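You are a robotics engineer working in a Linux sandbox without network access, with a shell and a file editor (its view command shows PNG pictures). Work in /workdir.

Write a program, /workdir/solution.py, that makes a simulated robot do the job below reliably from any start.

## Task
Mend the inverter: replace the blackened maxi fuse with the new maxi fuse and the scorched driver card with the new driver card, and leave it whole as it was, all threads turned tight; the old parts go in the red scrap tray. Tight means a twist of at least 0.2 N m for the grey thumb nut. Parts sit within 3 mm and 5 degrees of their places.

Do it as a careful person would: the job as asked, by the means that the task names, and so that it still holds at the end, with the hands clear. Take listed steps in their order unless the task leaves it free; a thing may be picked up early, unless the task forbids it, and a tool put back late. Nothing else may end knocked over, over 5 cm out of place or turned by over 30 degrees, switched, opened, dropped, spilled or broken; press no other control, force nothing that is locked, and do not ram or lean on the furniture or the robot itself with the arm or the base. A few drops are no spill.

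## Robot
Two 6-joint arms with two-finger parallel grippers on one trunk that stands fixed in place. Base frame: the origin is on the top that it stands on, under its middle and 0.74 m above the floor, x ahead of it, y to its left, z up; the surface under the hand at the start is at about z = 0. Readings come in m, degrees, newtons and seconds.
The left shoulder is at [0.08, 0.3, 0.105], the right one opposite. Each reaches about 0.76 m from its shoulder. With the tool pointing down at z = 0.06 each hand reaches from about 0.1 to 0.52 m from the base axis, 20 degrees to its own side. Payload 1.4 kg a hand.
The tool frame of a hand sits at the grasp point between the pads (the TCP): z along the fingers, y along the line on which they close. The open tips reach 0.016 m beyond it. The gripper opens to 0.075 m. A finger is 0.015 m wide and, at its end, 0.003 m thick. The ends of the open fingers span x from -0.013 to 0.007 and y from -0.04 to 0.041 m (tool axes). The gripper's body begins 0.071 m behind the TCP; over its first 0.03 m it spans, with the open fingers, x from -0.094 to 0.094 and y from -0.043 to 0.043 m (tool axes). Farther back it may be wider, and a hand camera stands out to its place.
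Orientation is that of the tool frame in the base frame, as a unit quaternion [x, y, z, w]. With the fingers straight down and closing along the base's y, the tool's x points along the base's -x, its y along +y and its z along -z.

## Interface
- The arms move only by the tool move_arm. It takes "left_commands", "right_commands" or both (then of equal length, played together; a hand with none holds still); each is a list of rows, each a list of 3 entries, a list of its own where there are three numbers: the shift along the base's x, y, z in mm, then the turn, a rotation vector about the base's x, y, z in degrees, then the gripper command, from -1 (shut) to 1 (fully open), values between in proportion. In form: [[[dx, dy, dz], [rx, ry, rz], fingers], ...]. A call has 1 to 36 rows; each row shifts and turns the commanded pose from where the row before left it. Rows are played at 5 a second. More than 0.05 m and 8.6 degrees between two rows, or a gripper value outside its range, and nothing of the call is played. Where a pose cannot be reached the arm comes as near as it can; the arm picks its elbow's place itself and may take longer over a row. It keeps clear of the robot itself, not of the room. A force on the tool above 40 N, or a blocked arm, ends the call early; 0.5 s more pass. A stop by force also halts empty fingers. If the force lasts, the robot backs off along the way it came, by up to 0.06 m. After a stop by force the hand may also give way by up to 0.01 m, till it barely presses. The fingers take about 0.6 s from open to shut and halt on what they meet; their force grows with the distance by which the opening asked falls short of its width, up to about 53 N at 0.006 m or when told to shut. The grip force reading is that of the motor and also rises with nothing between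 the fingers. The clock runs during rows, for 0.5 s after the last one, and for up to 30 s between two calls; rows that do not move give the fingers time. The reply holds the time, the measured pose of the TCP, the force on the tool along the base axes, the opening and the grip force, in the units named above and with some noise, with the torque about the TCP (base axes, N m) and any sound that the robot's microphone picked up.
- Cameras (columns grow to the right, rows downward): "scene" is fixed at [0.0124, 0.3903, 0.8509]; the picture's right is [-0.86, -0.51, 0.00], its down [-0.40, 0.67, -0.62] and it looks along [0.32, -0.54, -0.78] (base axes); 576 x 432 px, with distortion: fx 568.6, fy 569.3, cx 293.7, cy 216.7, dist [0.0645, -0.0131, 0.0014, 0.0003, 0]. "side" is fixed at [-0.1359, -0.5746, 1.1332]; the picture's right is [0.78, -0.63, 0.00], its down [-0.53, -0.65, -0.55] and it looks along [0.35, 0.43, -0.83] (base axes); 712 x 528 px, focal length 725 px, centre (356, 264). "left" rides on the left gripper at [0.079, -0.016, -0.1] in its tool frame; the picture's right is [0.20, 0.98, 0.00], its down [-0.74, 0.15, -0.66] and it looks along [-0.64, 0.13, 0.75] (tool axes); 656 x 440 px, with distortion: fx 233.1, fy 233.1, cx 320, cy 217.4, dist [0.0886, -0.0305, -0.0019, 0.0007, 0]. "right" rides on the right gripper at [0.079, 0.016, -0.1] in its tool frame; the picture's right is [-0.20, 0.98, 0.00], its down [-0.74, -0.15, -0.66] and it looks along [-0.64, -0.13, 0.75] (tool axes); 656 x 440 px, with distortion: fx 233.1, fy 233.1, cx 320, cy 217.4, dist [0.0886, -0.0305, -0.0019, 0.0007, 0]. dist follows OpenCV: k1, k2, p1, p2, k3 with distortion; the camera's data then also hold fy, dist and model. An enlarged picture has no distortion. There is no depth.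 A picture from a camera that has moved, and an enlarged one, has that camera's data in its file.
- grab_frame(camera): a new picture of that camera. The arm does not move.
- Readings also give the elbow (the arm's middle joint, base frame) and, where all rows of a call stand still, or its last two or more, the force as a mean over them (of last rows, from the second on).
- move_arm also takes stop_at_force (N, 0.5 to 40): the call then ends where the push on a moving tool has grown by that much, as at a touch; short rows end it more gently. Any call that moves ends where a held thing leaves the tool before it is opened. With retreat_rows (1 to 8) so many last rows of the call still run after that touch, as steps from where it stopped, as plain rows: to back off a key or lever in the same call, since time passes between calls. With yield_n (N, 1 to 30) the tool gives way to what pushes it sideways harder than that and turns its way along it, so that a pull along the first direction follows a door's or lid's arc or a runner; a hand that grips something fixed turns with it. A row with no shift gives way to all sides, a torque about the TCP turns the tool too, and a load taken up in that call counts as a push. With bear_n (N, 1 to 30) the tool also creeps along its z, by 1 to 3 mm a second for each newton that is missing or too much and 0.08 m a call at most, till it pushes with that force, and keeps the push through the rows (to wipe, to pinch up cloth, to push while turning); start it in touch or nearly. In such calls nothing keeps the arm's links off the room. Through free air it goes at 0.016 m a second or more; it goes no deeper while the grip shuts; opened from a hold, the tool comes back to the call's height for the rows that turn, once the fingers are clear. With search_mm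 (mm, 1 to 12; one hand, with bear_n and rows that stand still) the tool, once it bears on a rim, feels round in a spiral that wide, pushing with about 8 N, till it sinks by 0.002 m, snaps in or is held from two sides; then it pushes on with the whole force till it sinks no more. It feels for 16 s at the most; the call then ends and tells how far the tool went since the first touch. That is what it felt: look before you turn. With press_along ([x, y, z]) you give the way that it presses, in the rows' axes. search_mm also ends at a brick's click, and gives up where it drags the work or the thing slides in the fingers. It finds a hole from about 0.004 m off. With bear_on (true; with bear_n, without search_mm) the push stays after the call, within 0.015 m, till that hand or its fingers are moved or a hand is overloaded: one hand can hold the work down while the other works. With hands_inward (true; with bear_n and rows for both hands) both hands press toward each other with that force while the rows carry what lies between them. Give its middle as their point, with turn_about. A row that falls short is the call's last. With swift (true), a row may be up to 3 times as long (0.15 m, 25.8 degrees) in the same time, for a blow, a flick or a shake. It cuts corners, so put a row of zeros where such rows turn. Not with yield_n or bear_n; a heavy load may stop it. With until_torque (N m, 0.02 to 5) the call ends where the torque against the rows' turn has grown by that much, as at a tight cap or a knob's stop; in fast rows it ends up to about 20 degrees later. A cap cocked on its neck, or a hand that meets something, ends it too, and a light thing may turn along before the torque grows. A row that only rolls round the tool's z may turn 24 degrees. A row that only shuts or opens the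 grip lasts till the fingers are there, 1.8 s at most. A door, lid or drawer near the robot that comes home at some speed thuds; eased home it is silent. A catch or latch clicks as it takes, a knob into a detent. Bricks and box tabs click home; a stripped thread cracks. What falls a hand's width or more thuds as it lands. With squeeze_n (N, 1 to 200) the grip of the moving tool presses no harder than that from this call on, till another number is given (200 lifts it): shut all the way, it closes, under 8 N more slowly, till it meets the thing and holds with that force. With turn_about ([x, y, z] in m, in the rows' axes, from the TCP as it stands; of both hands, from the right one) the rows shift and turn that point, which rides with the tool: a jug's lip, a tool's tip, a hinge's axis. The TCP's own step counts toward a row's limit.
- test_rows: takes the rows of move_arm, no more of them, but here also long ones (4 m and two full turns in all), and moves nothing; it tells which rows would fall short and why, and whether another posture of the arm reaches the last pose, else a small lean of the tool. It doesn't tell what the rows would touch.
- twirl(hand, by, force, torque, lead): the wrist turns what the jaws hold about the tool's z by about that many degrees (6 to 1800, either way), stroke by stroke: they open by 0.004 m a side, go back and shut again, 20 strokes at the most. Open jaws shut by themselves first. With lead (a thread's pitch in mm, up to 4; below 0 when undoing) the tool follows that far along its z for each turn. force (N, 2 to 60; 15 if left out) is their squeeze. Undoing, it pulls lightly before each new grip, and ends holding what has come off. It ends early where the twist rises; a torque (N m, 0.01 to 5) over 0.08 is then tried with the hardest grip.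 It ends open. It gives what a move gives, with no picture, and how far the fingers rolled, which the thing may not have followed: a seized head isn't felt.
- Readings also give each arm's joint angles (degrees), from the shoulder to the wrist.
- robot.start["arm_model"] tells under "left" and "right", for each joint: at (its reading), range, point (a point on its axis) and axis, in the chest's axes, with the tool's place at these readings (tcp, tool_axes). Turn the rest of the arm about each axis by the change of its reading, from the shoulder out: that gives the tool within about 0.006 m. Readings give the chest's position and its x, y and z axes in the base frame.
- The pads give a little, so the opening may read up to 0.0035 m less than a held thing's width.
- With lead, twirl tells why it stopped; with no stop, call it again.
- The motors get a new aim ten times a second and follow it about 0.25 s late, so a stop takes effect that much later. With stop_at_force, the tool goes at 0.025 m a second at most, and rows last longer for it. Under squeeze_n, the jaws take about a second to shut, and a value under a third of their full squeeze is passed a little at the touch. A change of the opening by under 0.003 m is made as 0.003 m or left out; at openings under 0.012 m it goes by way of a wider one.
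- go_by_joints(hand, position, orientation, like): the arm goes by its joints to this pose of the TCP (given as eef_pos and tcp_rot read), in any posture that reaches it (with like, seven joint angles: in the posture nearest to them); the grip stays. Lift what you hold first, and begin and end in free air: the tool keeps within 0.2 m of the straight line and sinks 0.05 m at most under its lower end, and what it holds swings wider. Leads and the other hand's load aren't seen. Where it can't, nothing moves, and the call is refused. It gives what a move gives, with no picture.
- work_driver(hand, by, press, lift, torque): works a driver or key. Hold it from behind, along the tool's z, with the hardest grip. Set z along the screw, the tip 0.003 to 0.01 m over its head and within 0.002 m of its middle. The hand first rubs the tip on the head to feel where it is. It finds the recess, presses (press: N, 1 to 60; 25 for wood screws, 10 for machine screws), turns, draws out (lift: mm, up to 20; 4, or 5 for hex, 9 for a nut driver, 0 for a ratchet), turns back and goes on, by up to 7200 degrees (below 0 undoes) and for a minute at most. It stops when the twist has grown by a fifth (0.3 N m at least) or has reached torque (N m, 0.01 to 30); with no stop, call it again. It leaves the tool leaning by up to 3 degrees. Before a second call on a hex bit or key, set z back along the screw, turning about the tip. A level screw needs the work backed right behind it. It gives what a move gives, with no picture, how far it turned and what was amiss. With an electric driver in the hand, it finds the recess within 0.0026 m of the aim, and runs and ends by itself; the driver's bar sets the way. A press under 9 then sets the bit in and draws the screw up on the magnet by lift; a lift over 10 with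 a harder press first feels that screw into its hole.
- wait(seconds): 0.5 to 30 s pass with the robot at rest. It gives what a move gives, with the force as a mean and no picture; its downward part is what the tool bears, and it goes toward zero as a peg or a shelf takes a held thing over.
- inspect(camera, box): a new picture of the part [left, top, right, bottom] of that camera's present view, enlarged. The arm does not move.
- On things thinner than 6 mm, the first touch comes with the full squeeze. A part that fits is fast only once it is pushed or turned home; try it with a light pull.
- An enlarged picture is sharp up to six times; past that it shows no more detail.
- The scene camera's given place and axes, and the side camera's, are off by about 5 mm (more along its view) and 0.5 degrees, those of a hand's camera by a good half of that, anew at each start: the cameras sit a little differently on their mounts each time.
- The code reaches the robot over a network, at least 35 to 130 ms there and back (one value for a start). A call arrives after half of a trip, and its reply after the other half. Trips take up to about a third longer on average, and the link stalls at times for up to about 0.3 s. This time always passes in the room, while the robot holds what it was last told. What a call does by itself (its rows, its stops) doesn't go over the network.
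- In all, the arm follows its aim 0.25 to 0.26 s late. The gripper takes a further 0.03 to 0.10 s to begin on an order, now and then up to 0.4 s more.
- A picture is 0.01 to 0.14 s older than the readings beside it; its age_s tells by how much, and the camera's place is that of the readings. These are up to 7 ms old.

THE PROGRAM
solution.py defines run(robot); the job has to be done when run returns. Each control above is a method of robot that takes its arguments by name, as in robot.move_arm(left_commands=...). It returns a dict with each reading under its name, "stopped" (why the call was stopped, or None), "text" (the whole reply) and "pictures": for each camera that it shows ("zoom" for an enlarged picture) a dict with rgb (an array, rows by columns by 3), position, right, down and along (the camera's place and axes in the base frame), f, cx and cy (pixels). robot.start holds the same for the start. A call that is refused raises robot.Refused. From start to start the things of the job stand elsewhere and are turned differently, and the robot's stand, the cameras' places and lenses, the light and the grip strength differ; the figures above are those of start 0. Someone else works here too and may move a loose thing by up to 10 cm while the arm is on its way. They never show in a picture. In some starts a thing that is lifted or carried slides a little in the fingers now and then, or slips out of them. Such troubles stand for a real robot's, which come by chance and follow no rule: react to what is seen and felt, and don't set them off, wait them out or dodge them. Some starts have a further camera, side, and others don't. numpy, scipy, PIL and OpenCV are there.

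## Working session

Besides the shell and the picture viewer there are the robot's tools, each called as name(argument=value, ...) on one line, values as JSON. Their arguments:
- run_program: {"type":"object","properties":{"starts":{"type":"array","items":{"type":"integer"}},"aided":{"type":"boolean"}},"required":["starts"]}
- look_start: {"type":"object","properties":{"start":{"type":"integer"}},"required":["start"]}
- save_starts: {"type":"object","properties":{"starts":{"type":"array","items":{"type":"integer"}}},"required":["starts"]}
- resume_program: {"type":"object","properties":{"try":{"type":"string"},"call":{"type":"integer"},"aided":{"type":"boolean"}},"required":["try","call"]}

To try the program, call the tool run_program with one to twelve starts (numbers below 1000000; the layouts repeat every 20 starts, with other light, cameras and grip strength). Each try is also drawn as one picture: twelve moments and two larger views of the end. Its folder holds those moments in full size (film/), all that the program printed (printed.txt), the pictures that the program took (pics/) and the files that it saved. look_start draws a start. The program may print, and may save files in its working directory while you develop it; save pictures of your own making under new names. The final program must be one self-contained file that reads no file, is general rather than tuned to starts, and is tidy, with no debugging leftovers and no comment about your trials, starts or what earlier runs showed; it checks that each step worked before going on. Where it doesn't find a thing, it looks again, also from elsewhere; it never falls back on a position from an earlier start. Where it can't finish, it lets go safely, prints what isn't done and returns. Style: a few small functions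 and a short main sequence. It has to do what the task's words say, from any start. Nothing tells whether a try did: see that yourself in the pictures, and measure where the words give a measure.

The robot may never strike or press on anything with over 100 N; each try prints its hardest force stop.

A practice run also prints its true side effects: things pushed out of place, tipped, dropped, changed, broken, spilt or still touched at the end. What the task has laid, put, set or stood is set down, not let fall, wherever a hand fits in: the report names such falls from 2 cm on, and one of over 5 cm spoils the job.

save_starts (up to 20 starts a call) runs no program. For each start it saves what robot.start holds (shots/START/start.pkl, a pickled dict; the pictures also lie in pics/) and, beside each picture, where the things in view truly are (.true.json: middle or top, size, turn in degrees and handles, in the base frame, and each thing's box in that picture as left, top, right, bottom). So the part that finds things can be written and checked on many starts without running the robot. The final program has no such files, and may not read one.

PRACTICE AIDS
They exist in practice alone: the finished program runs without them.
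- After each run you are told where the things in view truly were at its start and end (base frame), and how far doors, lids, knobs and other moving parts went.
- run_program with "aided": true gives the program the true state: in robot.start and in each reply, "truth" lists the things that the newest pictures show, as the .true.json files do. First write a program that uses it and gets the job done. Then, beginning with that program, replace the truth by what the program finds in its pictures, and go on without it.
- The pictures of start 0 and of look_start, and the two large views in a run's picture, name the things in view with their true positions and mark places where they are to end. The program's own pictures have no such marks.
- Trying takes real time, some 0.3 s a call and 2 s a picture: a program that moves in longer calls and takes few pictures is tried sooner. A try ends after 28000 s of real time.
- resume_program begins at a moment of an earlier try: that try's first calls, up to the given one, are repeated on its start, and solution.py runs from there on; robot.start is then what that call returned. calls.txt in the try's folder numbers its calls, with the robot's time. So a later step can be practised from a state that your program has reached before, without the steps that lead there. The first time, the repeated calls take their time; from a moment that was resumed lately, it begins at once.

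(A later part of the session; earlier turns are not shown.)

```bash
cd /workdir; cat dev/things.py; cat dev/dbg.py; cat dev/r.py; cat mk.sh
```

```text
# ---------------------------------------------------------------- the things


class Thing:
    """A loose thing. Its frame is at the middle of its top, and has the inverter's axes where it belongs.

    body lists the blocks that have its colour, trim the other blocks, and marks the wires of what is drawn on it.
    It comes to rest with one of its tilts about y, and with its middle at height over the ground.
    """

    def __init__(self, name, colour, seat, height, tilts, step, body, trim=(), marks=()):
        self.name, self.colour, self.seat, self.height, self.tilts = name, colour, pose(seat), height, tilts
        self.body, self.trim = [Solid(points) for points in body], [Solid(points) for points in trim]
        wires = [solid.wires(step) for solid in self.body + self.trim] + [np.c_[mark, 0 * mark] for mark in marks]
        self.wires = np.vstack(wires)
        self.coloured = np.arange(len(self.wires)) < sum(map(len, wires[:len(body)]))
        self.size, self.middle = np.ptp(self.wires[:, :3], axis=0), Z * np.vstack(body)[:, 2].min() / 2
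        self.frame = self.seat

    @property
    def place(self):
        return apply(self.frame, self.middle)

    @property
    def seated(self):
        return norm(self.place - apply(self.seat, self.middle)) < 4

    def lowest(self, frame):
        return apply(frame, self.wires[:, :3])[:, 2].min()

    def distance(self, points):
        return np.min([solid.distance(apply(inv(self.frame), points)) for solid in self.body + self.trim], 0)

    def silhouette(self, picture, view, solids=None):
        shape = np.zeros(picture.rgb.shape[:2], np.float32)
        for solid in self.body if solids is None else solids:
            cv2.fillConvexPoly(shape, cv2.convexHull(np.int32(16 * picture.pixels(apply(view, solid.points)))), 1, shift=4)
        return shape

    def visible(self, eye, screens):
        """Which wires show as edges from a point."""
        points, one, other = self.wires[:, :3], self.wires[:, 6:9], self.wires[:, 9:]
        facing = np.c_[((eye - points) * one).sum(1), ((eye - points) * other).sum(1)] >= 0
        shown = np.where((one * other).sum(1) < .75, facing.any(1), facing[:, 0] != facing[:, 1])
        for solid in (*self.body, *self.trim, *screens):
            shown[shown] = ~solid.hides(points[shown], eye)
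        return shown

    def match(self, picture, frame, spread, starts, screens=()):
        """Fit the wires to a picture from several starting poses; returns the best pose and how well it agrees."""
        view, smooth = inv(picture.frame) @ frame, np.log(blur(picture.rgb, 1) + 30)
        colour = blur(self.colour(picture).astype(np.float32), 1)
        in_the_open = colour * (1 - cv2.dilate(self.silhouette(picture, view, screens), np.ones((15, 15))))

        def edges(view, reach):
            shown = self.visible(inv(view)[:3, 3], screens)
            pixels, normals, seen = outline(picture, view, self.wires[shown])
            offsets, edges.total = np.arange(-reach, reach + .1, .5), seen.sum()
            across = pixels[:, None] + normals[:, None] * offsets[:, None]
            if reach > 10:
                inner = sample(self.silhouette(picture, view), pixels[:, None] + normals[:, None] * [[-2], [2]])
                side = (inner[:, 1] - inner[:, 0]).round() * self.coloured[shown]
                profile = np.gradient(sample(colour, across), axis=1) * side[:, None]
            else:
                profile = 2 * np.minimum(norm(np.gradient(sample(smooth, across), axis=1), axis=2), 1)
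            offset, strong = peaks(profile, offsets, .06)
            return self.wires[shown][seen & strong, :3], (pixels + normals * offset[:, None])[seen & strong], normals[seen & strong]

        def attempt(start, reaches):
            change, _, count = fit(picture, view, np.diag(np.square(spread)), edges, reaches, 1, untwist(inv(frame) @ start))
            shape = self.silhouette(picture, view @ twist(change))
            stray = (in_the_open * (cv2.dilate(shape, np.ones((31, 31))) - cv2.dilate(shape, None))).sum() / (shape.sum() + 1)
            return frame @ twist(change), count / max(edges.total, 20) - 2 * stray - .003 * ((change / spread) ** 2).sum()

        return max((attempt(start, reaches) for start in starts for reaches in ((24, 12, 6, 4, 3), (8, 6, 4, 3))),
                   key=lambda entry: entry[1])

    def track(self, picture, frame, spread, fingers=(), tries=10):
        """The pose at which the thing is seen near an expected one, and how well the picture agrees."""
        screens, starts = [Solid(apply(inv(frame), points)) for points in fingers], [frame]
        hidden = self.silhouette(picture, inv(picture.frame) @ frame, screens)
        colour = np.pad(((self.colour(picture) - np.float32(.3)) * (1 - hidden))[::2, ::2], 100)
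        for change in np.random.default_rng(0).uniform(-1.5, 1.5, (tries, 6)) * spread:
            away = apply(frame, self.middle) - picture.frame[:3, 3]
            start = shifted(frame @ twist(change * [0, 0, 0, 1, 1, 1]), away * (frame[:3, :3] @ change[:3] @ away) / (away @ away))
            view = inv(picture.frame) @ start
            shape = blur(self.silhouette(picture, view), 3)[::2, ::2]
            shift = 2 * np.array(cv2.minMaxLoc(cv2.matchTemplate(colour, shape, cv2.TM_CCORR))[3]) - 200
            starts.append(shifted(start, picture.frame[:3, :2] @ (shift * apply(view, self.middle)[2] / picture.focal)))
        return self.match(picture, frame, np.array(spread), starts, screens)

    def laid(self, place, yaw, tilt):
        return pose(place, turn(Z * yaw) @ turn(Y * tilt)) @ pose(-self.middle)

    def lying(self, picture, near):
        """The pose at which the thing rests under the patch of its colour near a place, and how well that agrees."""
        _, labels, stats, centres = cv2.connectedComponentsWithStats(self.colour(picture).astype(np.uint8))
        if len(stats) < 2:
            return self.frame, 0
        area = self.silhouette(picture, inv(picture.frame) @ self.laid(near, 0, self.tilts[0])).sum() + 1
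        best = 1 + (abs(np.log(stats[1:, 4] / area)) + norm(centres[1:] - picture.project(near), axis=1) / area ** .5 / 3).argmin()
        patch, middle, found = labels == best, resting(picture, centres[best], self.height), []
        for tilt, first in itertools.product(self.tilts, (0, 180) if self.tilts[0] else (-90,)):
            frame = min((self.laid(middle, yaw, tilt) for yaw in range(first, first + 180, 6)),
                        key=lambda frame: abs(self.silhouette(picture, inv(picture.frame) @ frame) - patch).sum())
            found.append(self.track(picture, frame, [6, 8, 8, 8, 4, 4] if tilt else [15, 15, 6, 3, 3, 6], tries=3))
        frame, score = max(found, key=lambda entry: entry[1])
        middle = apply(frame, self.middle)
        return shifted(frame, resting(picture, picture.project(middle), self.height) - middle), score


def ground(place):
    """Height of the board or the table under something that lies at a place."""
    return float(np.interp(max(abs(place[0] - 50) - 165, abs(place[1]) - 385), [0, 20], [8, 0]))


def resting(picture, pixel, height):
    """The point at a pixel that lies a height above the ground."""
    return picture.on_level(pixel, ground(picture.on_level(pixel, height + 4)[0]) + height)[0]


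def hue(low, high, least):
    return lambda picture: tinted(picture, (low, high), least)


def grey(picture):
    mask = np.ptp(blur(picture.rgb, 1), axis=2) < .18 * blur(picture.rgb, 1).max(2)
    width = 2 * int(picture.focal[0] / 120) + 3
    return cv2.morphologyEx(mask.astype(np.uint8), cv2.MORPH_OPEN, np.ones((width, width), np.uint8))


def prism(radius, top, bottom):
    return np.vstack([circle((0, 0, z), radius, 20)[:, :3] for z in (top, bottom)])


def maxi_fuse(name, colour):
    return Thing(name, colour, (-23.5, 30, 54), 4.4, [-90], 1, [block(4.45, 14.6, 0, -2.9), block(4.05, 14.25, -1, -21.6)],
                 [block(.4, 4.1, -21, -34.1) + y * Y for y in (-8.3, 8.3)],
                 [rectangle(-1.2, 1.2, y - 1.5, y + 1.5, 0, .8) for y in (-10.5, 10.5)])


def driver_card(name, colour):
    return Thing(name, colour, (-21.5, -24, 61), 4.2, [-80, 80], 1, [block(6, 25, 0, -9, 1.8, .9), block(.85, 25, -8, -32)],
                 [block(.8, half, -31, -39.8) + y * Y for y, half in ((-13, 5), (7, 11))])


STUDS = [(x, y) for y in (86, -86) for x in (-51, 51)]
PINS = [(0, -62), (0, 62)]
FUSE, OLD_FUSE = maxi_fuse('new fuse', hue(10, 40, .25)), maxi_fuse('old fuse', hue(-20, 35, .2))
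CARD, OLD_CARD = driver_card('new card', hue(95, 165, .33)), driver_card('old card', hue(0, 70, .3))
COVER = Thing('cover', hue(205, 240, .58), (0, 0, 104), 37, [0], 3, [block(60, 95, -24, -74, 3)], [block(8, 43, 0, -10)],
              [circle((*stud, -24), 3.5, 12) for stud in STUDS])
GUARD = Thing('guard', hue(25, 70, .12), (0, 0, 75), 14, [0], 2, [block(44, 70, -9, -12, 6), block(7, 21, 0, -10, 3)], [],
              [circle((*pin, -9), 2.8, 12) for pin in PINS])
NUTS = [Thing('nut', grey, (*stud, 97), 15.5, [0], 1, [prism(12.6, 0, -10)], [prism(6.5, -9, -17)]) for stud in STUDS]
TRAY = Thing('tray', hue(-15, 12, .5), (0, 0, -99), 12.5, [0], 3, [block(65, 45, 0, -25, 12)])
THINGS = [FUSE, CARD, OLD_FUSE, OLD_CARD, COVER, GUARD, TRAY, *NUTS]

# ---- development only
import pickle, time, builtins, traceback, glob
np.set_printoptions(precision=1, suppress=True, linewidth=220)
LOG = []; HANDS = {}; MARKS = {}; JOB = {}; DEPTH = [0]
TRACE = open('trace.txt', 'w', buffering=1)
def print(*a, **k): builtins.print(*a, file=TRACE, **k)
def say(*a): builtins.print(*a); print(*a)
class Spy:
    def __init__(s, robot):
        s._r = robot; s.start = robot.start; s.Refused = robot.Refused; s.n = 0; s.tag = ''; s.last = robot.start
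    def __getattr__(s, name):
        def call(**kw):
            try: r = getattr(s._r, name)(**kw)
            except s.Refused as ex: s.n += 1; print(s.n, 'REFUSED', name, str(ex)[:200]); raise
            s.n += 1
            if 'time' in r: s.last = r
            e = {k: v for k, v in r.items() if k != 'pictures'}
            e['pics'] = {c: dict(p, rgb=cv2.imencode('.png', p['rgb'])[1].tobytes()) for c, p in r.get('pictures', {}).items()}
            e.update(call=name, kw=kw, n=s.n, tag=s.tag, hands={k: dict(true=h.true(), mount=h.mount, q=h.q, width=h.width, command=h.command, band=h.band) for k, h in HANDS.items()})
            x = [l for l in r.get('text', '').split('\n') if l and not l.startswith(('time', 'left_', 'right_', 'chest', 'stops so far', 'hardest')) and 'allow a turn' not in l]
            if x and name not in ('grab_frame', 'inspect'): print(s.n, '!!', name, ' | '.join(x)[:260])
            LOG.append(e)
            return r
        return call
def show(h, note='', target=None):
    T = h.true(); s = f'{h.robot.n} {note} {h.name[0]} p{T[:3,3]}'
    if target is not None: s += f' e{(T[:3,3]-target[:3,3])}{angles(T[:3,:3]@target[:3,:3].T)}'
    print(s, 'F', h.force, 'lag', h.command - h.q, 'w %.1f' % h.width, h.squeeze)
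def thing(robot, name): return [t for t in robot.last.get('truth', []) if name in t['name']]
def truth(robot, name):
    return [np.round(1000 * np.array(t.get('centre', t.get('top'))) - JOB['origin'], 1).tolist() + [t['yaw'], t.get('tilt')] for t in thing(robot, name)]
def traced(cls, name, after):
    f = getattr(cls, name)
    def g(s, *a, **k):
        DEPTH[0] += 1
        try: r = f(s, *a, **k)
        finally: DEPTH[0] -= 1
        after(s, r, *a, **k); return r
    setattr(cls, name, g)
traced(Hand, '__init__', lambda h, r, *a: HANDS.update({h.name: h}))
traced(Hand, 'locate', lambda h, r: print(h.robot.n, 'fix', h.name[0], h.count, h.surprise))
traced(Hand, 'calibrate', lambda h, r: print(h.robot.n, 'cal', r, h.cal.round(2).tolist()))
traced(Hand, 'settle', lambda h, r, f, *a, **k: show(h, f'settle {r}', h.eased(f)))
traced(Hand, 'glide', lambda h, r, f, *a, **k: DEPTH[0] or show(h, 'glide', h.eased(f)))
traced(Hand, 'travel', lambda h, r, f, *a, **k: show(h, 'travel', h.eased(f)))
traced(Hand, 'push', lambda h, r, f, *a, **k: show(h, f'push {np.array(f)}'))
traced(Hand, 'jaws', lambda h, r, w: show(h, f'jaws {w:.0f}'))
traced(Hand, 'choose', lambda h, r, *a, **k: print('chose gap %.1f' % h.gap, r[0], 'yaw %.0f pitch %.0f' % (heading(r[1][0][:3, 1]) - 90, np.degrees(np.arcsin(-r[1][0][2, 0]))), r[1][0][:3, 3], r[2:] if len(r) > 2 and np.ndim(r[2]) < 2 else ''))
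def _seen(t, r, picture, f, *a, **k):
    if DEPTH[0]: return
    LOG[-1]['seen'] = (THINGS.index(t), r[0], picture.frame, r[1], f); f = f if np.ndim(f) == 2 else pose(f)
    print(LOG[-1]['n'], 'seen', t.name, '%.2f' % r[1], untwist(r[0]), 'change', apply(r[0], t.middle) - apply(f, t.middle), angles(r[0][:3, :3] @ f[:3, :3].T))
traced(Thing, 'track', _seen); traced(Thing, 'lying', _seen)
def state():
    ix = lambda t: None if t is None else THINGS.index(t)
    return pickle.dumps(({k: {a: (ix(b) if a == 'load' else b) for a, b in h.__dict__.items() if a not in ('robot', 'lens', 'reply', 'other')} for k, h in HANDS.items()},
                         [{a: b for a, b in t.__dict__.items() if a in ('frame', 'seat')} for t in THINGS], JOB))
def mark(robot, label=''):
    MARKS[robot.n] = state(); print('==== mark', robot.n, label, 't=%.0f' % robot.last['time'])
def dump(robot):
    MARKS[robot.n] = state(); pickle.dump(LOG, open('log.pkl', 'wb')); pickle.dump(MARKS, open('marks.pkl', 'wb'))
def load_state(robot):
    """Find the mark that matches the resumed moment."""
    t = robot.start['time']; qs = {k: Hand(robot, k).q for k in ('left', 'right')}; found = []
    for d in sorted(glob.glob('/workdir/runs/*/marks.pkl'), reverse=True):
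        for n, blob in pickle.load(open(d, 'rb')).items():
            try: hs, ths, job = pickle.loads(blob)
            except ValueError: continue
            if len(hs) == 2 and 'step' in job and job['step'] is not None and 'q' in hs['left']:
                found.append((max(abs(h['q'] - qs[k]).max() for k, h in hs.items()) + abs(job.get('time', 0) - t) / 20, d, n, hs, ths, job))
    miss, d, n, hs, ths, job = min(found, key=lambda f: f[0])
    say('resumed', d[14:], n, 'miss %.2f' % miss, 'time', t, job['time']); return n, hs, ths, job
def resume(robot):
    n, hs, ths, job = load_state(robot); robot.n = n; JOB.update(job)
    for k in hs:
        h = Hand.__new__(Hand); h.__dict__.update(hs[k]); h.robot = robot; HANDS[k] = h
        h.load = None if h.load is None else THINGS[h.load]
        h.lens = Picture(robot._r.grab_frame(camera=k)['pictures'][k]); robot.n += 1; h.read(robot.start)
    HANDS['left'].other, HANDS['right'].other = HANDS['right'], HANDS['left']
    return ths
def develop(robot, last=99, extra=None):
    robot = Spy(robot)
    try:
        if robot.start['time'] > 1:
            robot.start = dict(robot.start); pics = {}
            for c in ('left', 'right', 'scene'): pics[c] = robot._r.grab_frame(camera=c)['pictures'][c]
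            robot.start['pictures'] = pics
            ths = resume(robot); robot.n += 3; L, R = HANDS['left'], HANDS['right']; steps = plan(L, R)
            for t, d in zip(THINGS, ths): t.__dict__.update(d)
        else:
            L, R = get_ready(robot); steps = plan(L, R); JOB['step'] = 0
            JOB['origin'] = np.round((-L.base[:3, 3] - 25 * X) / 50) * 50 + 25 * X
        for k in range(JOB['step'], min(last, len(steps))):
            JOB['step'] = k; JOB['time'] = robot.last['time']; mark(robot, f'step {k} {steps[k][0]}')
            (globals().get('attempt') or (lambda hands, f, *a: f(*a)))((L, R), *steps[k][1:])
            JOB['step'] = k + 1
        JOB['time'] = robot.last['time']; mark(robot, 'end')
        if extra: extra(robot, L, R)
        say('done', robot.n, robot.last['time'])
    except Exception as ex:
        print(traceback.format_exc()); say('FAILED step', JOB.get('step'), 'call', robot.n, repr(ex)[:200])
    finally: JOB['time'] = robot.last['time']; dump(robot)
def run(robot): develop(robot)
#!/bin/bash
# usage: mk.sh files... -> solution.py
cd /workdir; : > solution.py
for f in "$@"; do sed '/^if __name__==/,$d' $f >> solution.py; done
```

```bash
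cd /workdir; sed -n 330,405p dev/core.py
```

```text
    """Points on an upright block with half sides x and y, its corners rounded and its rims bevelled."""
    return np.array([(a * (x - radius + (radius - inset) * np.cos(angle)), b * (y - radius + (radius - inset) * np.sin(angle)), z)
                     for z, inset in {(top, bevel), (top - bevel, 0), (bottom + bevel, 0), (bottom, bevel)}
                     for a in (-1, 1) for b in (-1, 1) for angle in np.linspace(0, np.pi / 2, 4 if radius else 1)])


def box(middle, half, top):
    return Solid(block(*half, top, -100) + (*middle[:2], 0))


class Rod:
    def __init__(self, ends, radius):
        self.start, self.axis, self.radius = ends[0], ends[1] - ends[0], radius

    def distance(self, points):
        along = np.clip((points - self.start) @ self.axis / (self.axis @ self.axis), 0, 1)
        return norm(points - self.start - along[:, None] * self.axis, axis=1) - self.radius


def finger(width, side, levels):
    """Points on a finger at some levels along the tool's z."""
    points = []
    for z in levels:
        back, thick = np.interp(-z, [-16, 30, 45, 49], [4, 51, 74, 95]), np.interp(-z, [-16, 8, 55], [3, 6, 21])
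        points += [(x, side * (width / 2 + y), z) for x in np.linspace(-back, 7, 2 + int(back / 12)) for y in (0, thick)]
    return np.array(points)


@functools.lru_cache
def hand_shape(width):
    """Points on each finger, the body, the camera, its stalk and the motor, in the tool's frame."""
    def grid(*axes):
        return np.array(list(itertools.product(*axes)), float)

    return [*(finger(width, side, np.r_[16:-50:-8.125, -63]) for side in (-1, 1)),
            grid((-94, -69, -44, -18, 7), (-43, -22, 0, 22, 43), (-66, -88)), grid((66, 98), (-30, 0, 30), (-126, -94)),
            grid(range(-10, 70, 12), (-5, 5), (-120, -112)), grid((-90, -44, -14), (-30, 0, 30), range(-112, -240, -28))]

# ---------------------------------------------------------------- a hand


class Failed(Exception):
    """A step that did not work."""


class Hand:
    """One arm, moved by true poses in the inverter's frame.

    The motors' readings are mapped to true poses by a Kalman filter that each picture of the board updates. Its
    state is the joints' offsets, a twist at the foot, a twist at the tool, and a local twist that fades with travel.
    """
    SPREAD = np.r_[[2.5] * 6, 10, 10, 5, 1, 1, 1.5, 3, 3, 4, .5, .5, .5, 1.2, 1.2, 1.2, .25, .25, .25]

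    def __init__(self, robot, name):
        self.robot, self.name, self.side = robot, name, 1 if name == 'right' else -1
        self.foot = pose((60, -300 * self.side, 105))
        self.placed, self.other, self.load, self.held = self.foot, None, None, None
        self.errors, self.doubt = np.zeros(24), np.diag(self.SPREAD ** 2)
        self.band, self.slack, self.grip, self.q = DEAD_BAND, np.zeros(6), 1., None
        self.read(robot.start)
        self.command = self.q
        self.lens = Picture(robot.start['pictures'][name])
        self.mount = inv(self.foot @ forward(self.side, self.q)) @ self.lens.frame

    def read(self, reply):
        self.reply = reply
        reading = pose(1000 * np.array(reply[self.name + '_eef_pos']),
                       Rotation.from_quat(reply[self.name + '_tcp_rot']).as_matrix())
        before, self.q = self.q, inverse(self.side, inv(self.foot) @ reading)
        self.width = 1000 * reply[self.name + '_width']
        self.force = np.array(reply[self.name + '_wrist_force'])
        self.squeeze = reply[self.name + '_finger_force']
        if before is not None:
            self.slack = np.clip(self.slack + self.q - before, -PLAY, PLAY)
            keep = np.r_[np.ones(18), np.full(6, np.exp(-norm(self.q - before) / 120))]
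            self.errors = self.errors * keep
```

```bash
cd /workdir; cat dev/job.py
```

```text
ROOM = [box((0, 0), (900, 900), -7), box((50, 0), (162, 382), 2), box((330, 0), (90, 300), 99),
        box((0, -770), (900, 100), 900), Solid(block(200, 200, 900, 250) + (235, 625, 0))]
FIXTURES = ([box((x, y), half, 22) for x in (-62, 177) for y, half in ((-165, (9, 19)), (-240, (5, 25)))]
            + [box((138, 245), (35, 50), 20), box((0, 5), (63, 104), 32), box((27, 0), (22, 75), 52)]
            + [box(pin, (4, 4), 72) for pin in PINS])
PILLARS = [box(stud, (4, 4), 87) for stud in STUDS]
PARKING = {COVER: (-12, 245, 82), GUARD: (138, 245, 28)}


def obstacles(*apart):
    return [thing for thing in ROOM + FIXTURES + PILLARS + THINGS if thing not in apart]


def aloft(hand, frame):
    return hand.eased(shifted(frame, Z * max(0, SAFE - frame[2, 3])))

# ---------------------------------------------------------------- looking


def withdraw(hand):
    """Park an arm beside its end of the board."""
    foot = hand.placed[:3, 3]
    aside = max(0, hand.side * foot[1] + (440 if hand.side > 0 else 285))
    place = foot + (max(205 ** 2 - aside ** 2, 70 ** 2) ** .5, -hand.side * aside, 45)
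    if norm(hand.place - place) > 40:
        hand.travel(tool(place, hand.bearing(place), 10))


def see(hand, thing, spread, tries=8):
    """Look closely for a thing near the pose that it is thought to have, and correct that pose."""
    picture = hand.zoom(thing.place, (.5 * norm(thing.size) + 2.5 * max(spread[:3])) * (2 if thing in NUTS else 1))
    fingers = hand.fingers(hand.true())
    if hand.other.load is thing:
        fingers += hand.other.fingers(thing.frame @ inv(hand.other.held))
    frame, score = thing.track(picture, thing.frame, spread, fingers, tries)
    if score > .3:
        thing.frame = frame
        if hand.load is thing:
            hand.held = inv(hand.true()) @ frame
    return score > .3


def hover(hand, place):
    """Look down on a place, with the board in view if that can be; whether the hand has room to do so."""
    toward = heading(np.array([110, np.clip(place[1], -250, 250), 0]) - place)
    heights = (SAFE, SAFE + 20) if hand.load else (place[2] + 70, place[2] + 100, SAFE + 20)
    frames = [(abs(wrap(yaw - toward)) / 30 + height / 25, hand.eased(tool((*place[:2], height), yaw)))
              for yaw in hand.bearing(place) + np.arange(-100, 101, 20) for height in heights]
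    try:
        _, (frame, _) = hand.choose([(cost, 75, [frame, aloft(hand, frame)]) for cost, frame in frames], obstacles(hand.load), 20)
    except Failed:
        return False
    if not hand.load:
        hand.opening(75)
    hand.travel(frame)
    hand.locate()
    return True


def views(hand):
    """Pictures of the table: from the hand where it is, from the fixed cameras, and from the hand at other places."""
    yield hand.picture()
    for name in ('scene', 'side'):
        if name in hand.robot.start['pictures']:
            picture = Picture(hand.robot.grab_frame(camera=name)['pictures'][name])
            picture.frame = hand.base @ picture.frame
            yield picture
    for x, y in ((-60, -200), (-200, -140), (-150, -380), (20, -380), (-260, -260), (-120, 0), (60, -60)):
        if hover(hand, np.array([x, y * hand.side, 80])):
            yield hand.picture()


def sightings(hand, thing):
    """Places where a thing may lie: where it was last, then wherever a patch of its colour and size shows."""
    if thing.place[2] > -20:
        yield thing.place
    area = np.prod(np.sort(thing.size)[1:])
    for picture in views(hand):
        for rim in patches(picture, thing.colour(picture), thing.height + 6):
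            place = np.r_[rim.mean(0), thing.height + 6]
            if .12 < cv2.contourArea(rim) / area < 2.5 and -385 < place[0] < 225:
                yield place


def find(hand, thing):
    """Find how a loose thing lies."""
    tried = []
    for place in sightings(hand, thing):
        if all(norm(place - other) > 25 for other in tried) and len(tried) < 10 and hover(hand, place):
            tried.append(place)
            frame, score = thing.lying(hand.zoom(place, .5 * norm(thing.size) + 22), place)
            if score > .4:
                thing.frame = frame
                return
    raise Failed(f'the {thing.name} is not to be seen')

# ---------------------------------------------------------------- taking and setting down


def close_on(hand, thing, width, opening=0):
    hand.jaws(opening)
    if abs(hand.width - width + .8) > 2.5:
        raise Failed(f'the fingers have missed the {thing.name}')
    hand.load, hand.held, hand.span = thing, inv(hand.true()) @ thing.frame, hand.width


def release(hand, by=18):
    hand.load = None
    hand.jaws(hand.width + by)


def check_load(hand):
    if hand.load and hand.width < hand.span - 2.5:
        thing, hand.load = hand.load, None
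        thing.frame = shifted(thing.frame, Z * (thing.height + 8 - thing.place[2]))
        raise Failed(f'the {thing.name} has slipped from the fingers')


def come_down(hand, grip, over=18):
    hand.glide(shifted(grip, Z * over))
    hand.settle(shifted(grip, Z * over), 1, 1.2)
    hand.glide(grip, 5)


def reach_for(hand, thing, grip, opening, back=30.):
    """Bring the open fingers round a thing, after looking from close by that it is still there."""
    hand.opening(opening)
    hand.travel(shifted(grip, Z * back))
    hand.locate()
    before, middle = thing.frame, thing.place
    if not see(hand, thing, [5, 5, 5, 3, 3, 3]) or norm(thing.place - middle) > 15:
        thing.frame = before
        return False
    yaw = angles(thing.frame[:3, :3] @ before[:3, :3].T)[2] * (thing not in NUTS)
    come_down(hand, pose(thing.place, turn(Z * yaw)) @ shifted(grip, -middle))
    return True


def take(hand, thing, grips):
    """Grip a loose thing. grips(hand, thing) gives the ways to do so, as (cost, opening, poses, width)."""
    for _ in range(4):
        if hand.load is thing:
            return
        opening, (grip, *_), width = hand.choose(grips(hand, thing), obstacles(thing), 6)
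        if reach_for(hand, thing, grip, opening):
            close_on(hand, thing, width)
        else:
            find(hand, thing)
    raise Failed(f'the {thing.name} does not stay in its place')


def carry(hand, frame, over):
    """Carry the load to a height over a pose, then look where the hand is and how the load sits in it."""
    height = max(SAFE, 105 + hand.place[2] - hand.load.lowest(hand.load.frame))
    hand.travel(shifted(frame, Z * over) @ inv(hand.held), height)
    check_load(hand)
    hand.locate()
    return see(hand, hand.load, [3, 3, 3, 3, 3, 3], 4)


def set_down(hand, frame):
    """Set the load down so that it touches what it would touch at a pose."""
    thing = hand.load
    carry(hand, frame, 16)
    target = hand.eased(frame @ inv(hand.held))
    target = shifted(target, Z * (thing.lowest(frame) - thing.lowest(target @ hand.held)))
    hand.settle(shifted(target, Z * 16), 2, 2)
    hand.glide(shifted(target, -Z * 3), 4)
    check_load(hand)
    thing.frame = shifted(frame, (thing.place - apply(frame, thing.middle)) * (X + Y))
    release(hand)
    hand.rise(SAFE)

# ---------------------------------------------------------------- the nuts


def on_knob(top, yaw):
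    """The tool's pose on a nut. Its lean puts the wrist right above the nut."""
    return tool(top - 5 * Z, yaw, 15) @ pose(-8 * Z)


def headings(hand, top):
    """The headings, from least to greatest, through which the hand can turn a nut."""
    def reach(sense):
        return list(itertools.takewhile(lambda yaw: hand.room(on_knob(top, yaw)) > 4, hand.bearing(top) + sense * np.arange(0, 130, 2)))[-1]
    return reach(-1), reach(1)


def stroke(hand, top, start, end, grip=on_knob(0 * Z, 0)):
    return [hand.joints(pose(top, turn(Z * yaw)) @ grip) for yaw in np.linspace(start, end, int(abs(end - start) / 21) + 2)[1:]]


def nearest(hands, place):
    hand = min(hands, key=lambda hand: norm(place - hand.placed[:3, 3]))
    withdraw(hand.other)
    return hand


def comes_free(hand):
    """Pull lightly; whether what the fingers hold comes along."""
    height = hand.place[2]
    hand.push(6 * Z)
    free = hand.place[2] > height + 4.5 and hand.squeeze > 8
    hand.let_up()
    return free


def free_spot(hand, nut):
    reserved = [box(PARKING[thing], thing.size[:2] / 2 + 25, 60) for thing in PARKING]
    options = []
    for x, y in itertools.product((118, 150, 90, -92), range(-364, 365, 28)):
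        top = np.array((x, y, 25.))
        if min(thing.distance(top) for thing in obstacles(nut, *ROOM) + reserved) > 30:
            options.append((norm(top - (118, nut.seat[1, 3], 25)) / 25, 46, [on_knob(top, hand.bearing(top))], top))
    return hand.choose(options, obstacles(nut, *ROOM[:2]), 12)[-1]


def round_nut(hand, top, yaw):
    """Bring the open fingers round a nut that is on its stud."""
    hand.opening(44)
    hand.travel(on_knob(top + 40 * Z, hand.bearing(top)))
    hand.locate()
    hand.swing(on_knob(top + 24 * Z, yaw))
    hand.locate()
    come_down(hand, on_knob(top, yaw), 24)


def unscrew(hands, nut):
    top = nut.frame[:3, 3].copy()
    hand = nearest(hands, top)
    first, last = headings(hand, top)
    round_nut(hand, top, first)
    for _ in range(20):
        hand.settle(on_knob(top, first), 1.8, 2.5)
        hand.jaws(22)
        top[2] = min(top[2] + (last - first) / 360, 103.5)
        hand.follow(stroke(hand, top, first, last), swift=True)
        if top[2] > 102 and comes_free(hand):
            break
        hand.jaws(44)
        hand.follow(stroke(hand, top, last, first), swift=True)
    else:
        raise Failed('a nut does not come off')
    nut.frame = hand.true() @ inv(on_knob(0 * Z, 0))
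    close_on(hand, nut, 25.8, 20)
    hand.rise(SAFE)
    spot = free_spot(hand, nut)
    set_down(hand, pose(spot, turn(Z * hand.bearing(spot))))


def by_knob(hand, nut):
    top = nut.frame[:3, 3]
    for turned in range(-90, 91, 15):
        grip = on_knob(top, hand.bearing(top) + turned)
        yield abs(turned) / 30, 44, [grip, aloft(hand, grip)], 25.8


def twisting(hand, top, yaw):
    """The twist, in N m beyond the joints' friction, with which the hand is turning a nut tight."""
    rates = hand.joints(on_knob(top, yaw - .5)) - hand.joints(on_knob(top, yaw + .5))
    return (STIFFNESS * rates) @ (hand.command - hand.q - np.where(rates > 0, hand.band[1], hand.band[0]))


def start_thread(hand, nut):
    """Put the held nut on its stud and turn it till the thread holds it."""
    top = nut.seat[:3, 3] + 7 * Z
    first, last = headings(hand, top)
    hand.held = inv(hand.true()) @ pose(nut.frame[:3, 3], (hand.true() @ inv(on_knob(0 * Z, 0)))[:3, :3])
    carry(hand, pose(top, turn(Z * hand.bearing(top))), 20)
    grip = shifted(on_knob(0 * Z, 0), -(on_knob(0 * Z, 0) @ hand.held)[:3, 3])
    for offset in ((0, 0, 0), (0, 0, 0), (2, 0, 0), (-2, 0, 0), (0, 2, 0), (0, -2, 0)):
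        hand.rise(top[2] + 15)
        above = pose(top + offset + 8 * Z, turn(Z * last)) @ grip
        hand.swing(shifted(above, 6 * Z))
        hand.locate()
        hand.glide(above, 4)
        hand.settle(above, .6, 1)
        hand.glide(shifted(above, -9 * Z), 2)
        hand.push(-4 * Z)
        hand.follow(stroke(hand, top + offset, last, first, grip), -4 * Z)
        hand.let_up()
        check_load(hand)
        if not comes_free(hand):
            release(hand, 19)
            nut.frame = pose(top - Z)
            return
    raise Failed('a nut does not take its thread')


def tighten(hand, nut):
    """Run a nut down with a grip that slips once it seats, then turn it tight."""
    top = nut.frame[:3, 3].copy()
    first, last = headings(hand, top)
    for _ in range(20):
        hand.follow(stroke(hand, top, first, last), swift=True)
        hand.settle(on_knob(top, last), 1.8, 2.5)
        hand.jaws(23.5)
        top[2] = max(top[2] - (last - first) / 360, nut.seat[2, 3])
        hand.follow(stroke(hand, top, last, first), swift=True)
        twist = twisting(hand, top, first)
        show(hand, f'twist {twist:.2f}')
        hand.let_up()
        hand.jaws(44)
        if twist > .2:
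            break
    else:
        raise Failed('a nut does not run down')
    middle = hand.bearing(top) + 20
    hand.follow(stroke(hand, top, first, middle), swift=True)
    hand.settle(on_knob(top, middle), 1, 2)
    hand.jaws(20)
    for yaw in np.arange(middle - 2, first, -2):
        hand.follow(stroke(hand, top, yaw + 2, yaw))
        show(hand, f'twist {twisting(hand, top, yaw):.2f}')
        if twisting(hand, top, yaw) > .45:
            break
    else:
        raise Failed('a nut does not come tight')
    hand.let_up()
    hand.jaws(44)
    nut.frame = nut.seat
    hand.rise(SAFE)


def screw_on(hands, nut):
    hand = nearest(hands, nut.seat[:3, 3])
    take(hand, nut, by_knob)
    start_thread(hand, nut)
    tighten(hand, nut)

# ---------------------------------------------------------------- the cover and the guard


def by_handle(hand, thing):
    """Ways to grip the cover or the guard, so that it reaches both its seat and its parking place."""
    width, depth = (16, 0) if thing is COVER else (13.5, 7.5)
    for yaw, pitch in itertools.product((-90, 90), range(0, 41, 5)):
        grip = tool(Z * depth, yaw, pitch)
        frames = [thing.frame, thing.seat, shifted(thing.seat, Z * 68), pose(PARKING[thing]), pose(PARKING[thing] + 60 * Z)]
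        yield abs(pitch - 12) / 10, width + 20, [frame @ grip for frame in frames], width


def lift_off(hand, thing):
    withdraw(hand.other)
    take(hand, thing, by_handle)
    hand.locate()
    see(hand, thing, [2, 2, 2, 1, 1, 1], 2)
    hand.glide(shifted(hand.true(), Z * (68 if thing is COVER else 45)), 5)
    set_down(hand, pose(PARKING[thing]))


def put_back(hand, thing):
    withdraw(hand.other)
    take(hand, thing, by_handle)
    carry(hand, thing.seat, 66 if thing is COVER else 22)
    hand.settle(shifted(thing.seat, Z * (66 if thing is COVER else 22)) @ inv(hand.held), 1, .7)
    for offset in ((0, 0, 0), (0, 0, 0), (2, 0, 0), (-2, 0, 0), (0, 2, 0), (0, -2, 0)):
        hand.glide(shifted(thing.seat, Z * 13) @ inv(hand.held), 5)
        hand.locate()
        see(hand, thing, [2, 2, 2, 1, 1, 1], 2)
        target = shifted(thing.seat, offset) @ inv(hand.held)
        hand.settle(shifted(target, Z * 13), .5, .5)
        hand.glide(shifted(target, -2 * Z), 2)
        hand.push(-5 * Z)
        check_load(hand)
        show(hand, f'on {untwist(inv(thing.seat) @ thing.frame)}')
        if thing.frame[2, 3] < thing.seat[2, 3] + 2.5:
            hand.let_up()
            release(hand)
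            hand.rise(SAFE + 10)
            return
    raise Failed(f'the {thing.name} does not go on')

# ---------------------------------------------------------------- the old parts


def upright(hand, pitch):
    """The tool's pose on the faces of a standing part, in the part's frame."""
    return tool(-6 * Z, 90 * hand.side, pitch) @ pose(-8 * Z)


def from_own_side(hand, grip, opening):
    """Bring the open fingers round something in the chassis, keeping to the hand's own side of it."""
    hand.opening(opening)
    hand.travel(tool((grip[0, 3], grip[1, 3] - 70 * hand.side, SAFE), 90 * hand.side, 8))
    hand.locate()
    hand.glide(shifted(grip, Z * (SAFE - 15 - grip[2, 3])))
    hand.locate()
    come_down(hand, grip, 32)
    hand.settle(grip, 1.2, 2)


def hold_down(hand, keep_off):
    """Grip the stud on the hand's own side, and press the chassis against the board and its stops."""
    stud = np.array((-51, -86 * hand.side, 73))
    holds = [(abs(pitch - 45) / 10, 26, [tool(stud, 90 * hand.side, pitch) @ pose(-8 * Z)]) for pitch in range(25, 61, 5)]
    opening, (grip,) = hand.choose(holds, obstacles(*PILLARS) + keep_off, 25)
    from_own_side(hand, grip, opening)
    hand.jaws(0)
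    if not 2 < hand.width < 12:
        raise Failed('the fingers have missed the stud')


def pull_out(hand, part):
    """Pull a part from its socket while the other hand holds the chassis."""
    holder, opening = hand.other, part.size[0] + 15
    grip = part.seat @ upright(hand, 12 if part is OLD_FUSE else 40)
    withdraw(hand)
    hold_down(holder, hand.solids(grip, opening) + hand.solids(shifted(grip, 70 * Z), opening))
    from_own_side(hand, grip, opening)
    close_on(hand, part, part.size[0] - .4)
    holder.push(np.array((0, 17 * holder.side, -20)))
    for force in range(14, 35, 4):
        hand.push(force * Z)
        if part.frame[2, 3] > part.seat[2, 3] + 12 and abs(hand.force[2]) < 10:
            break
    else:
        hand.relax()
        release(hand)
        part.frame = part.seat
    holder.relax()
    holder.jaws(26)
    hand.rise(105)
    holder.glide(holder.true() @ pose(-40 * Z))
    withdraw(holder)
    check_load(hand)
    if not hand.load:
        raise Failed(f'the {part.name} does not come out')


def tray_places(hand):
    """Ways to lay the load in the tray; the cheapest leave it lying low, beside what is there already."""
    part = hand.load
    for along, turned, pitch, lean in itertools.product((-26, 26), range(-90, 91, 30), (10, 30, 50), (0, -30, 30)):
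        spot = apply(TRAY.frame, along * X)
        frame = hand.eased(tool((*spot[:2], 45), hand.bearing(spot) + turned, pitch) @ pose(rotation=turn(X * lean))) @ hand.held
        frame = shifted(frame, np.r_[(spot - apply(frame, part.middle))[:2], 12 - part.lowest(frame)])
        taken = any(norm((other.place - spot)[:2]) < 25 for other in (OLD_FUSE, OLD_CARD) if other is not part)
        grip = frame @ inv(hand.held)
        yield apply(frame, part.middle)[2] / 3 + abs(turned) / 90 + 5 * taken, hand.width + 18, [grip, aloft(hand, grip)], frame


def discard(hand):
    part = hand.load
    if not (hover(hand, TRAY.place) and see(hand, TRAY, [6, 6, 3, 1, 1, 6])):
        find(hand, TRAY)
    walls = [Solid(apply(TRAY.frame, block(*half, 0, -25) + side * np.array(middle)))
             for half, middle in (((3, 45), (63, 0, 0)), ((65, 3), (0, 43, 0))) for side in (-1, 1)]
    set_down(hand, hand.choose(tray_places(hand), obstacles(TRAY, OLD_FUSE, OLD_CARD) + walls)[-1])
    part.frame = part.laid((*part.place[:2], 12 + part.height), 0, part.tilts[0])
    hand.locate()
    hand.zoom(part.place, 70)


def scrap(hand, part):
    pull_out(hand, part)
    discard(hand)

# ---------------------------------------------------------------- the new parts


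def pinches(hand, part, lie=None):
    """Ways to pinch a lying part. The cheapest are by its width with its top ahead, as it is handed over."""
    lie, (_, width, length) = part.frame if lie is None else lie, part.size
    spots = (16, 11, 6) if width < 40 else (7,)
    for yaw, size, downs in ((0, width, spots), (180, width, spots), (90, length, [length / 2]), (-90, length, [length / 2])):
        for (rank, down), pitch, play in itertools.product(enumerate(downs), (25, 15, 0, -12, -22, -33), (14, 8)):
            tip = apply(lie, -Z * down)
            tip[2] = apply(lie, -Z * (down if size == width else length))[2] - 3.5
            grip = tool(tip, heading(lie[:3, 2]) + yaw, pitch) @ pose((-3.5, 0, -16))
            cost = abs(pitch - 25) / 30 if yaw == 0 and pitch > 0 else 2 + abs(pitch) / 50 + 1.5 * (size == length)
            yield cost + rank / 2 + (14 - play) / 8, size + play, [grip, shifted(grip, 40 * Z), aloft(hand, grip)], size - .4


def lean_of(hand):
    """How far the held part's top points above the tool's forward direction, or None if it points elsewhere."""
    top = hand.held[:3, 2]
    return np.degrees(np.arcsin(top[2])) if top[0] < -.8 and top[2] > 0 else None


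def better_place(hand, part):
    """A pose in which to lay the held part, so that it can be pinched the right way."""
    options, tilt = [], min(part.tilts + [-tilt for tilt in part.tilts], key=lambda tilt: abs(np.sin(np.radians(tilt)) + part.frame[2, 0]))
    for x, y in itertools.product(range(130, 331, 25), range(-300, 1, 30)):
        spot = apply(hand.base, (x, y, 0))
        spot[2] = ground(spot) + part.height
        if abs(spot[0] + 122) > 35 and min(thing.distance(spot) for thing in obstacles(part, *ROOM)) > 38:
            for turned in range(-90, 91, 15):
                lie = part.laid(spot, hand.bearing(spot) + turned + 180 * (tilt < 0), tilt)
                grips = [lie @ inv(hand.held), next(pinches(hand, part, lie))[2][0]]
                cost = norm([x - 220, y + 160]) / 100 + abs(turned) / 100
                options.append((cost, hand.width + 18, [shifted(grip, 6 * Z) for grip in grips], lie))
    return hand.choose(options, obstacles(part), 7)[-1]


def pick_up(hand, part):
    for _ in range(4):
        take(hand, part, pinches)
        hand.glide(shifted(hand.true(), 30 * Z), 6)
        check_load(hand)
        if lean_of(hand) is not None:
            return
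        set_down(hand, better_place(hand, part))
    raise Failed(f'the {part.name} cannot be taken the right way')


def hand_over(giver, taker):
    """Pass a part from a pinch by its width to a grip by its faces."""
    part = giver.load
    giver.travel(giver.base @ tool((175, -50, 120), 100, 30 + lean_of(giver)))
    check_load(giver)
    see(giver, part, [3, 1, 3, 1, 6, 1], 4)
    if part is FUSE and part.frame[2, 0] < 0:
        giver.held = giver.held @ pose(rotation=turn(Z * 180))
        giver.bring_load()
    opening = part.size[0] + 14
    options = [(abs(pitch - 12) / 10, opening, [part.frame @ shifted(upright(taker, pitch), back * Z) for back in (0, 60)], pitch)
               for pitch in range(12, 37, 6)]
    grip = upright(taker, taker.choose(options, obstacles(part))[-1])
    taker.opening(opening)
    taker.travel(part.frame @ shifted(grip, 60 * Z), 170)
    for back, spread, tries in ((60, 10, 30), (28, 4, 10)):
        taker.glide(part.frame @ shifted(grip, back * Z))
        if not see(taker, part, [spread] * 3 + [4] * 3, tries):
            raise Failed(f'the {part.name} is not seen in the other hand')
    taker.settle(part.frame @ shifted(grip, 28 * Z), 1, 1.5)
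    taker.glide(part.frame @ grip, 5)
    taker.settle(part.frame @ grip, 1, 1.5)
    close_on(taker, part, part.size[0] - .4)
    release(giver)
    giver.glide(giver.true() @ pose(-50 * Z))
    withdraw(giver)


def plug(hand, part):
    """Push the held part home in its socket, and try it with a light pull."""
    carry(hand, part.seat, 24)
    for offset in (0, 2.5, -2.5, 5, -5):
        target = shifted(part.seat, offset * Y) @ inv(hand.held)
        hand.glide(shifted(target, 17 * Z), 5)
        hand.settle(shifted(target, 17 * Z), .5, .7)
        hand.glide(shifted(target, 9 * Z), 2)
        for force, height in ((8, 16), (14, 10), (20, 8), (26, 3)):
            hand.push(-force * Z)
            show(hand, f'in {untwist(inv(part.seat) @ part.frame)}')
            if part.frame[2, 3] > part.seat[2, 3] + height:
                break
        hand.let_up()
        check_load(hand)
        if part.frame[2, 3] < part.seat[2, 3] + 3 and not comes_free(hand):
            release(hand, 10)
            part.frame = part.seat
            hand.rise(SAFE)
            return
    raise Failed(f'the {part.name} does not go in')


def fit_new(left, right, part):
    withdraw(left)
    pick_up(right, part)
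    hand_over(right, left)
    plug(left, part)

# ---------------------------------------------------------------- the start


def get_ready(robot):
    """Find the board, and calibrate each hand's camera and joints on it."""
    board, _, count = find_board(Picture(robot.start['pictures']['scene']))
    left, right = Hand(robot, 'left'), Hand(robot, 'right')
    for hand, other in ((left, right), (right, left)):
        hand.placed, hand.other = inv(board) @ hand.foot, other
    for hand, y in ((left, 260), (right, -470)):
        for x, yaw in ((-20, 0), (30, 30), (-50, -30), (60, -30)):
            hand.travel(tool((x, y, 135), yaw))
            if hand.calibrate():
                break
        hand.opening(75)
        hand.swing(tool((0, -240 * hand.side, 150), 10 * hand.side))
        hand.locate()
    return left, right


def survey(hand):
    withdraw(hand.other)
    for thing in (TRAY, FUSE, CARD):
        find(hand, thing)


def plan(left, right):
    for thing in (FUSE, CARD):
        thing.frame = TRAY.seat
    return [('look round', survey, right),
            *[('take a nut off', unscrew, (left, right), nut) for nut in NUTS],
            ('take the cover off', lift_off, left, COVER),
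            ('take the guard off', lift_off, left, GUARD),
            ('scrap the old fuse', scrap, left, OLD_FUSE),
            ('fit the new fuse', fit_new, left, right, FUSE),
            ('scrap the old card', scrap, right, OLD_CARD),
            ('fit the new card', fit_new, left, right, CARD),
            ('put the guard back', put_back, left, GUARD),
            ('put the cover back', put_back, left, COVER),
            *[('screw a nut on', screw_on, (left, right), nut) for nut in NUTS]]
```

```bash
cd /workdir; cat dev/off.py dev/dl.py dev/sim.py /tmp/seen.py; ls runs | tail -30
```

```text
import sys; sys.path.insert(0,'/workdir/dev')
from core import *
from dl import loadd, save
import pickle, json, glob
def shot(i):
    s=pickle.load(open(f'/workdir/shots/{i}/start.pkl','rb'))
    th={}
    for f in glob.glob(f'/workdir/shots/{i}/pics/*.true.json'):
        for t in json.load(open(f))['things']: th.setdefault(t['name'],t)
    return s,th
def pic(e):
    cam,d=next(iter(e['pics'].items())); p=Picture(d); name=e['kw'].get('camera')
    if name in e['hands']: h=e['hands'][name]; p.frame=h['true']@h['mount']
    return p
def draw(p,pts,col=(0,255,0),im=None,k=1):
    im=cv2.resize(p.rgb.astype(np.uint8),None,fx=k,fy=k,interpolation=cv2.INTER_CUBIC) if im is None else im
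    for x,y in (p.project(pts)+.5)*k-.5:
        if abs(x)<5000 and abs(y)<5000: cv2.circle(im,(int(round(x*16)),int(round(y*16))),12,col,-1,cv2.LINE_AA,4)
    return im
def sheet(ims,cols,name='/tmp/m.png',w=None):
    if w: ims=[cv2.resize(i,(w,int(i.shape[0]*w/i.shape[1])),interpolation=cv2.INTER_AREA) for i in ims]
    H=max(i.shape[0] for i in ims);W=max(i.shape[1] for i in ims); M=np.zeros((H*((len(ims)+cols-1)//cols),W*cols,3),np.uint8)
    for k,i in enumerate(ims): M[H*(k//cols):H*(k//cols)+i.shape[0],W*(k%cols):W*(k%cols)+i.shape[1]]=i
    save(name,M)
def overlay(th,p,frame,fingers=(),k=1,col=(0,255,255),im=None):
    ok=th.visible(apply(inv(frame),p.frame[:3,3]),[Solid(apply(inv(frame),f)) for f in fingers])
    return draw(p,apply(frame,th.wires[ok,:3]),col,im,k)
def fingers_of(h): return [apply(h['true'],finger(h['width'],s,(16,8,-8,-30,-45))) for s in (-1,1)]
def crop(im,p,pt,half,k=1):
    c=(p.project(pt)*k).astype(int); im=np.pad(im,((half,half),(half,half),(0,0))); c=np.clip(c,0,p.size*k); return im[c[1]:c[1]+2*half,c[0]:c[0]+2*half].copy()
import pickle, numpy as np, cv2, glob, sys
sys.path.insert(0,'/workdir/dev')
def load(run):
    d=glob.glob(f'/workdir/runs/{run:03d}_*')[0]
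    L=pickle.load(open(d+'/log.pkl','rb'))
    for e in L:
        for p in e.get('pics',{}).values():
            if isinstance(p.get('rgb'),bytes): p['rgb']=cv2.imdecode(np.frombuffer(p['rgb'],np.uint8),1)
    return L
def proj(p,X):
    R=np.array([p['right'],p['down'],p['along']]); U,_,V=np.linalg.svd(R); R=U@V
    c=(X-p['position'])@R.T; x=c[...,0]/c[...,2]; y=c[...,1]/c[...,2]
    if 'dist' in p:
        k1,k2,p1,p2,k3=p['dist']; r=x*x+y*y; k=1+k1*r+k2*r*r
        x,y=x*k+2*p1*x*y+p2*(r+2*x*x),y*k+p1*(r+2*y*y)+2*p2*x*y
    return np.stack([p['f']*x+p['cx'],p.get('fy',p['f'])*y+p['cy']],-1)
def save(name,rgb): cv2.imwrite(name,np.ascontiguousarray(rgb[...,::-1]))
def loadd(d):
    d=sorted(glob.glob(f'/workdir/runs/{d}*'),key=len)[0]
    L=pickle.load(open(d+'/log.pkl','rb'))
    for e in L:
        for p in e.get('pics',{}).values():
            p['rgb']=cv2.imdecode(np.frombuffer(p['rgb'],np.uint8),1)
    return L
np.set_printoptions(precision=2, suppress=True, linewidth=200)
from off import *
exec(open('/workdir/dev/things.py').read()); exec(open('/workdir/dev/job.py').read())
class Fake:
    def __init__(s,i): s.start=shot(i)[0]
STANDS={0:(325,0),1:(325,-50),2:(325,100),3:(325,250),5:(325,50),8:(275,100),19:(275,0)}
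ORIGIN={0:0,12:0,13:0,1:1,2:2,4:2,6:2,9:2,3:3,5:5,7:5,10:5,11:5,15:5,16:5,17:5,18:5,8:8,14:8,19:19}
def hands(i):
    r=Fake(i); L,R=Hand(r,'left'),Hand(r,'right'); L.other,R.other=R,L
    for h in (L,R): h.placed=pose((*(-np.array(STANDS[ORIGIN[i]])),0))@h.foot
    return L,R
from sim import *
L=loadd(sys.argv[1]); want=[int(a) for a in sys.argv[4:]]; ims=[]
for e in L:
    if e['pics'] and e['call'] in('inspect','grab_frame') and (e['n'] in want or (not want and e['call']=='inspect')):
        p=pic(e); im=p.rgb.astype(np.uint8)
        if 'seen' in e:
            th=THINGS[e['seen'][0]]; p.frame=e['seen'][2]; h=e['hands'][e['kw']['camera']]
            im=overlay(th,p,e['seen'][1],fingers_of(h))
        cv2.putText(im,f"{e['n']} {e['seen'][3] if 'seen' in e else 0:.2f}",(5,30),0,1,(255,255,0),2); ims.append(im)
sheet(ims,int(sys.argv[2]),w=int(sys.argv[3]))
011_start12
011_start4
011_start5
012_start1
012_start19
012_start3
012_start4
013_start19
014_start19
015_start20
015_start21
015_start22
015_start26
015_start28
015_start29
015_start30
015_start31
015_start36
015_start38
016_start22
016_start25
016_start31
017_start0
018_start1
019_start1
019_start19
019_start2
019_start3
020_start19
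021_start19
```

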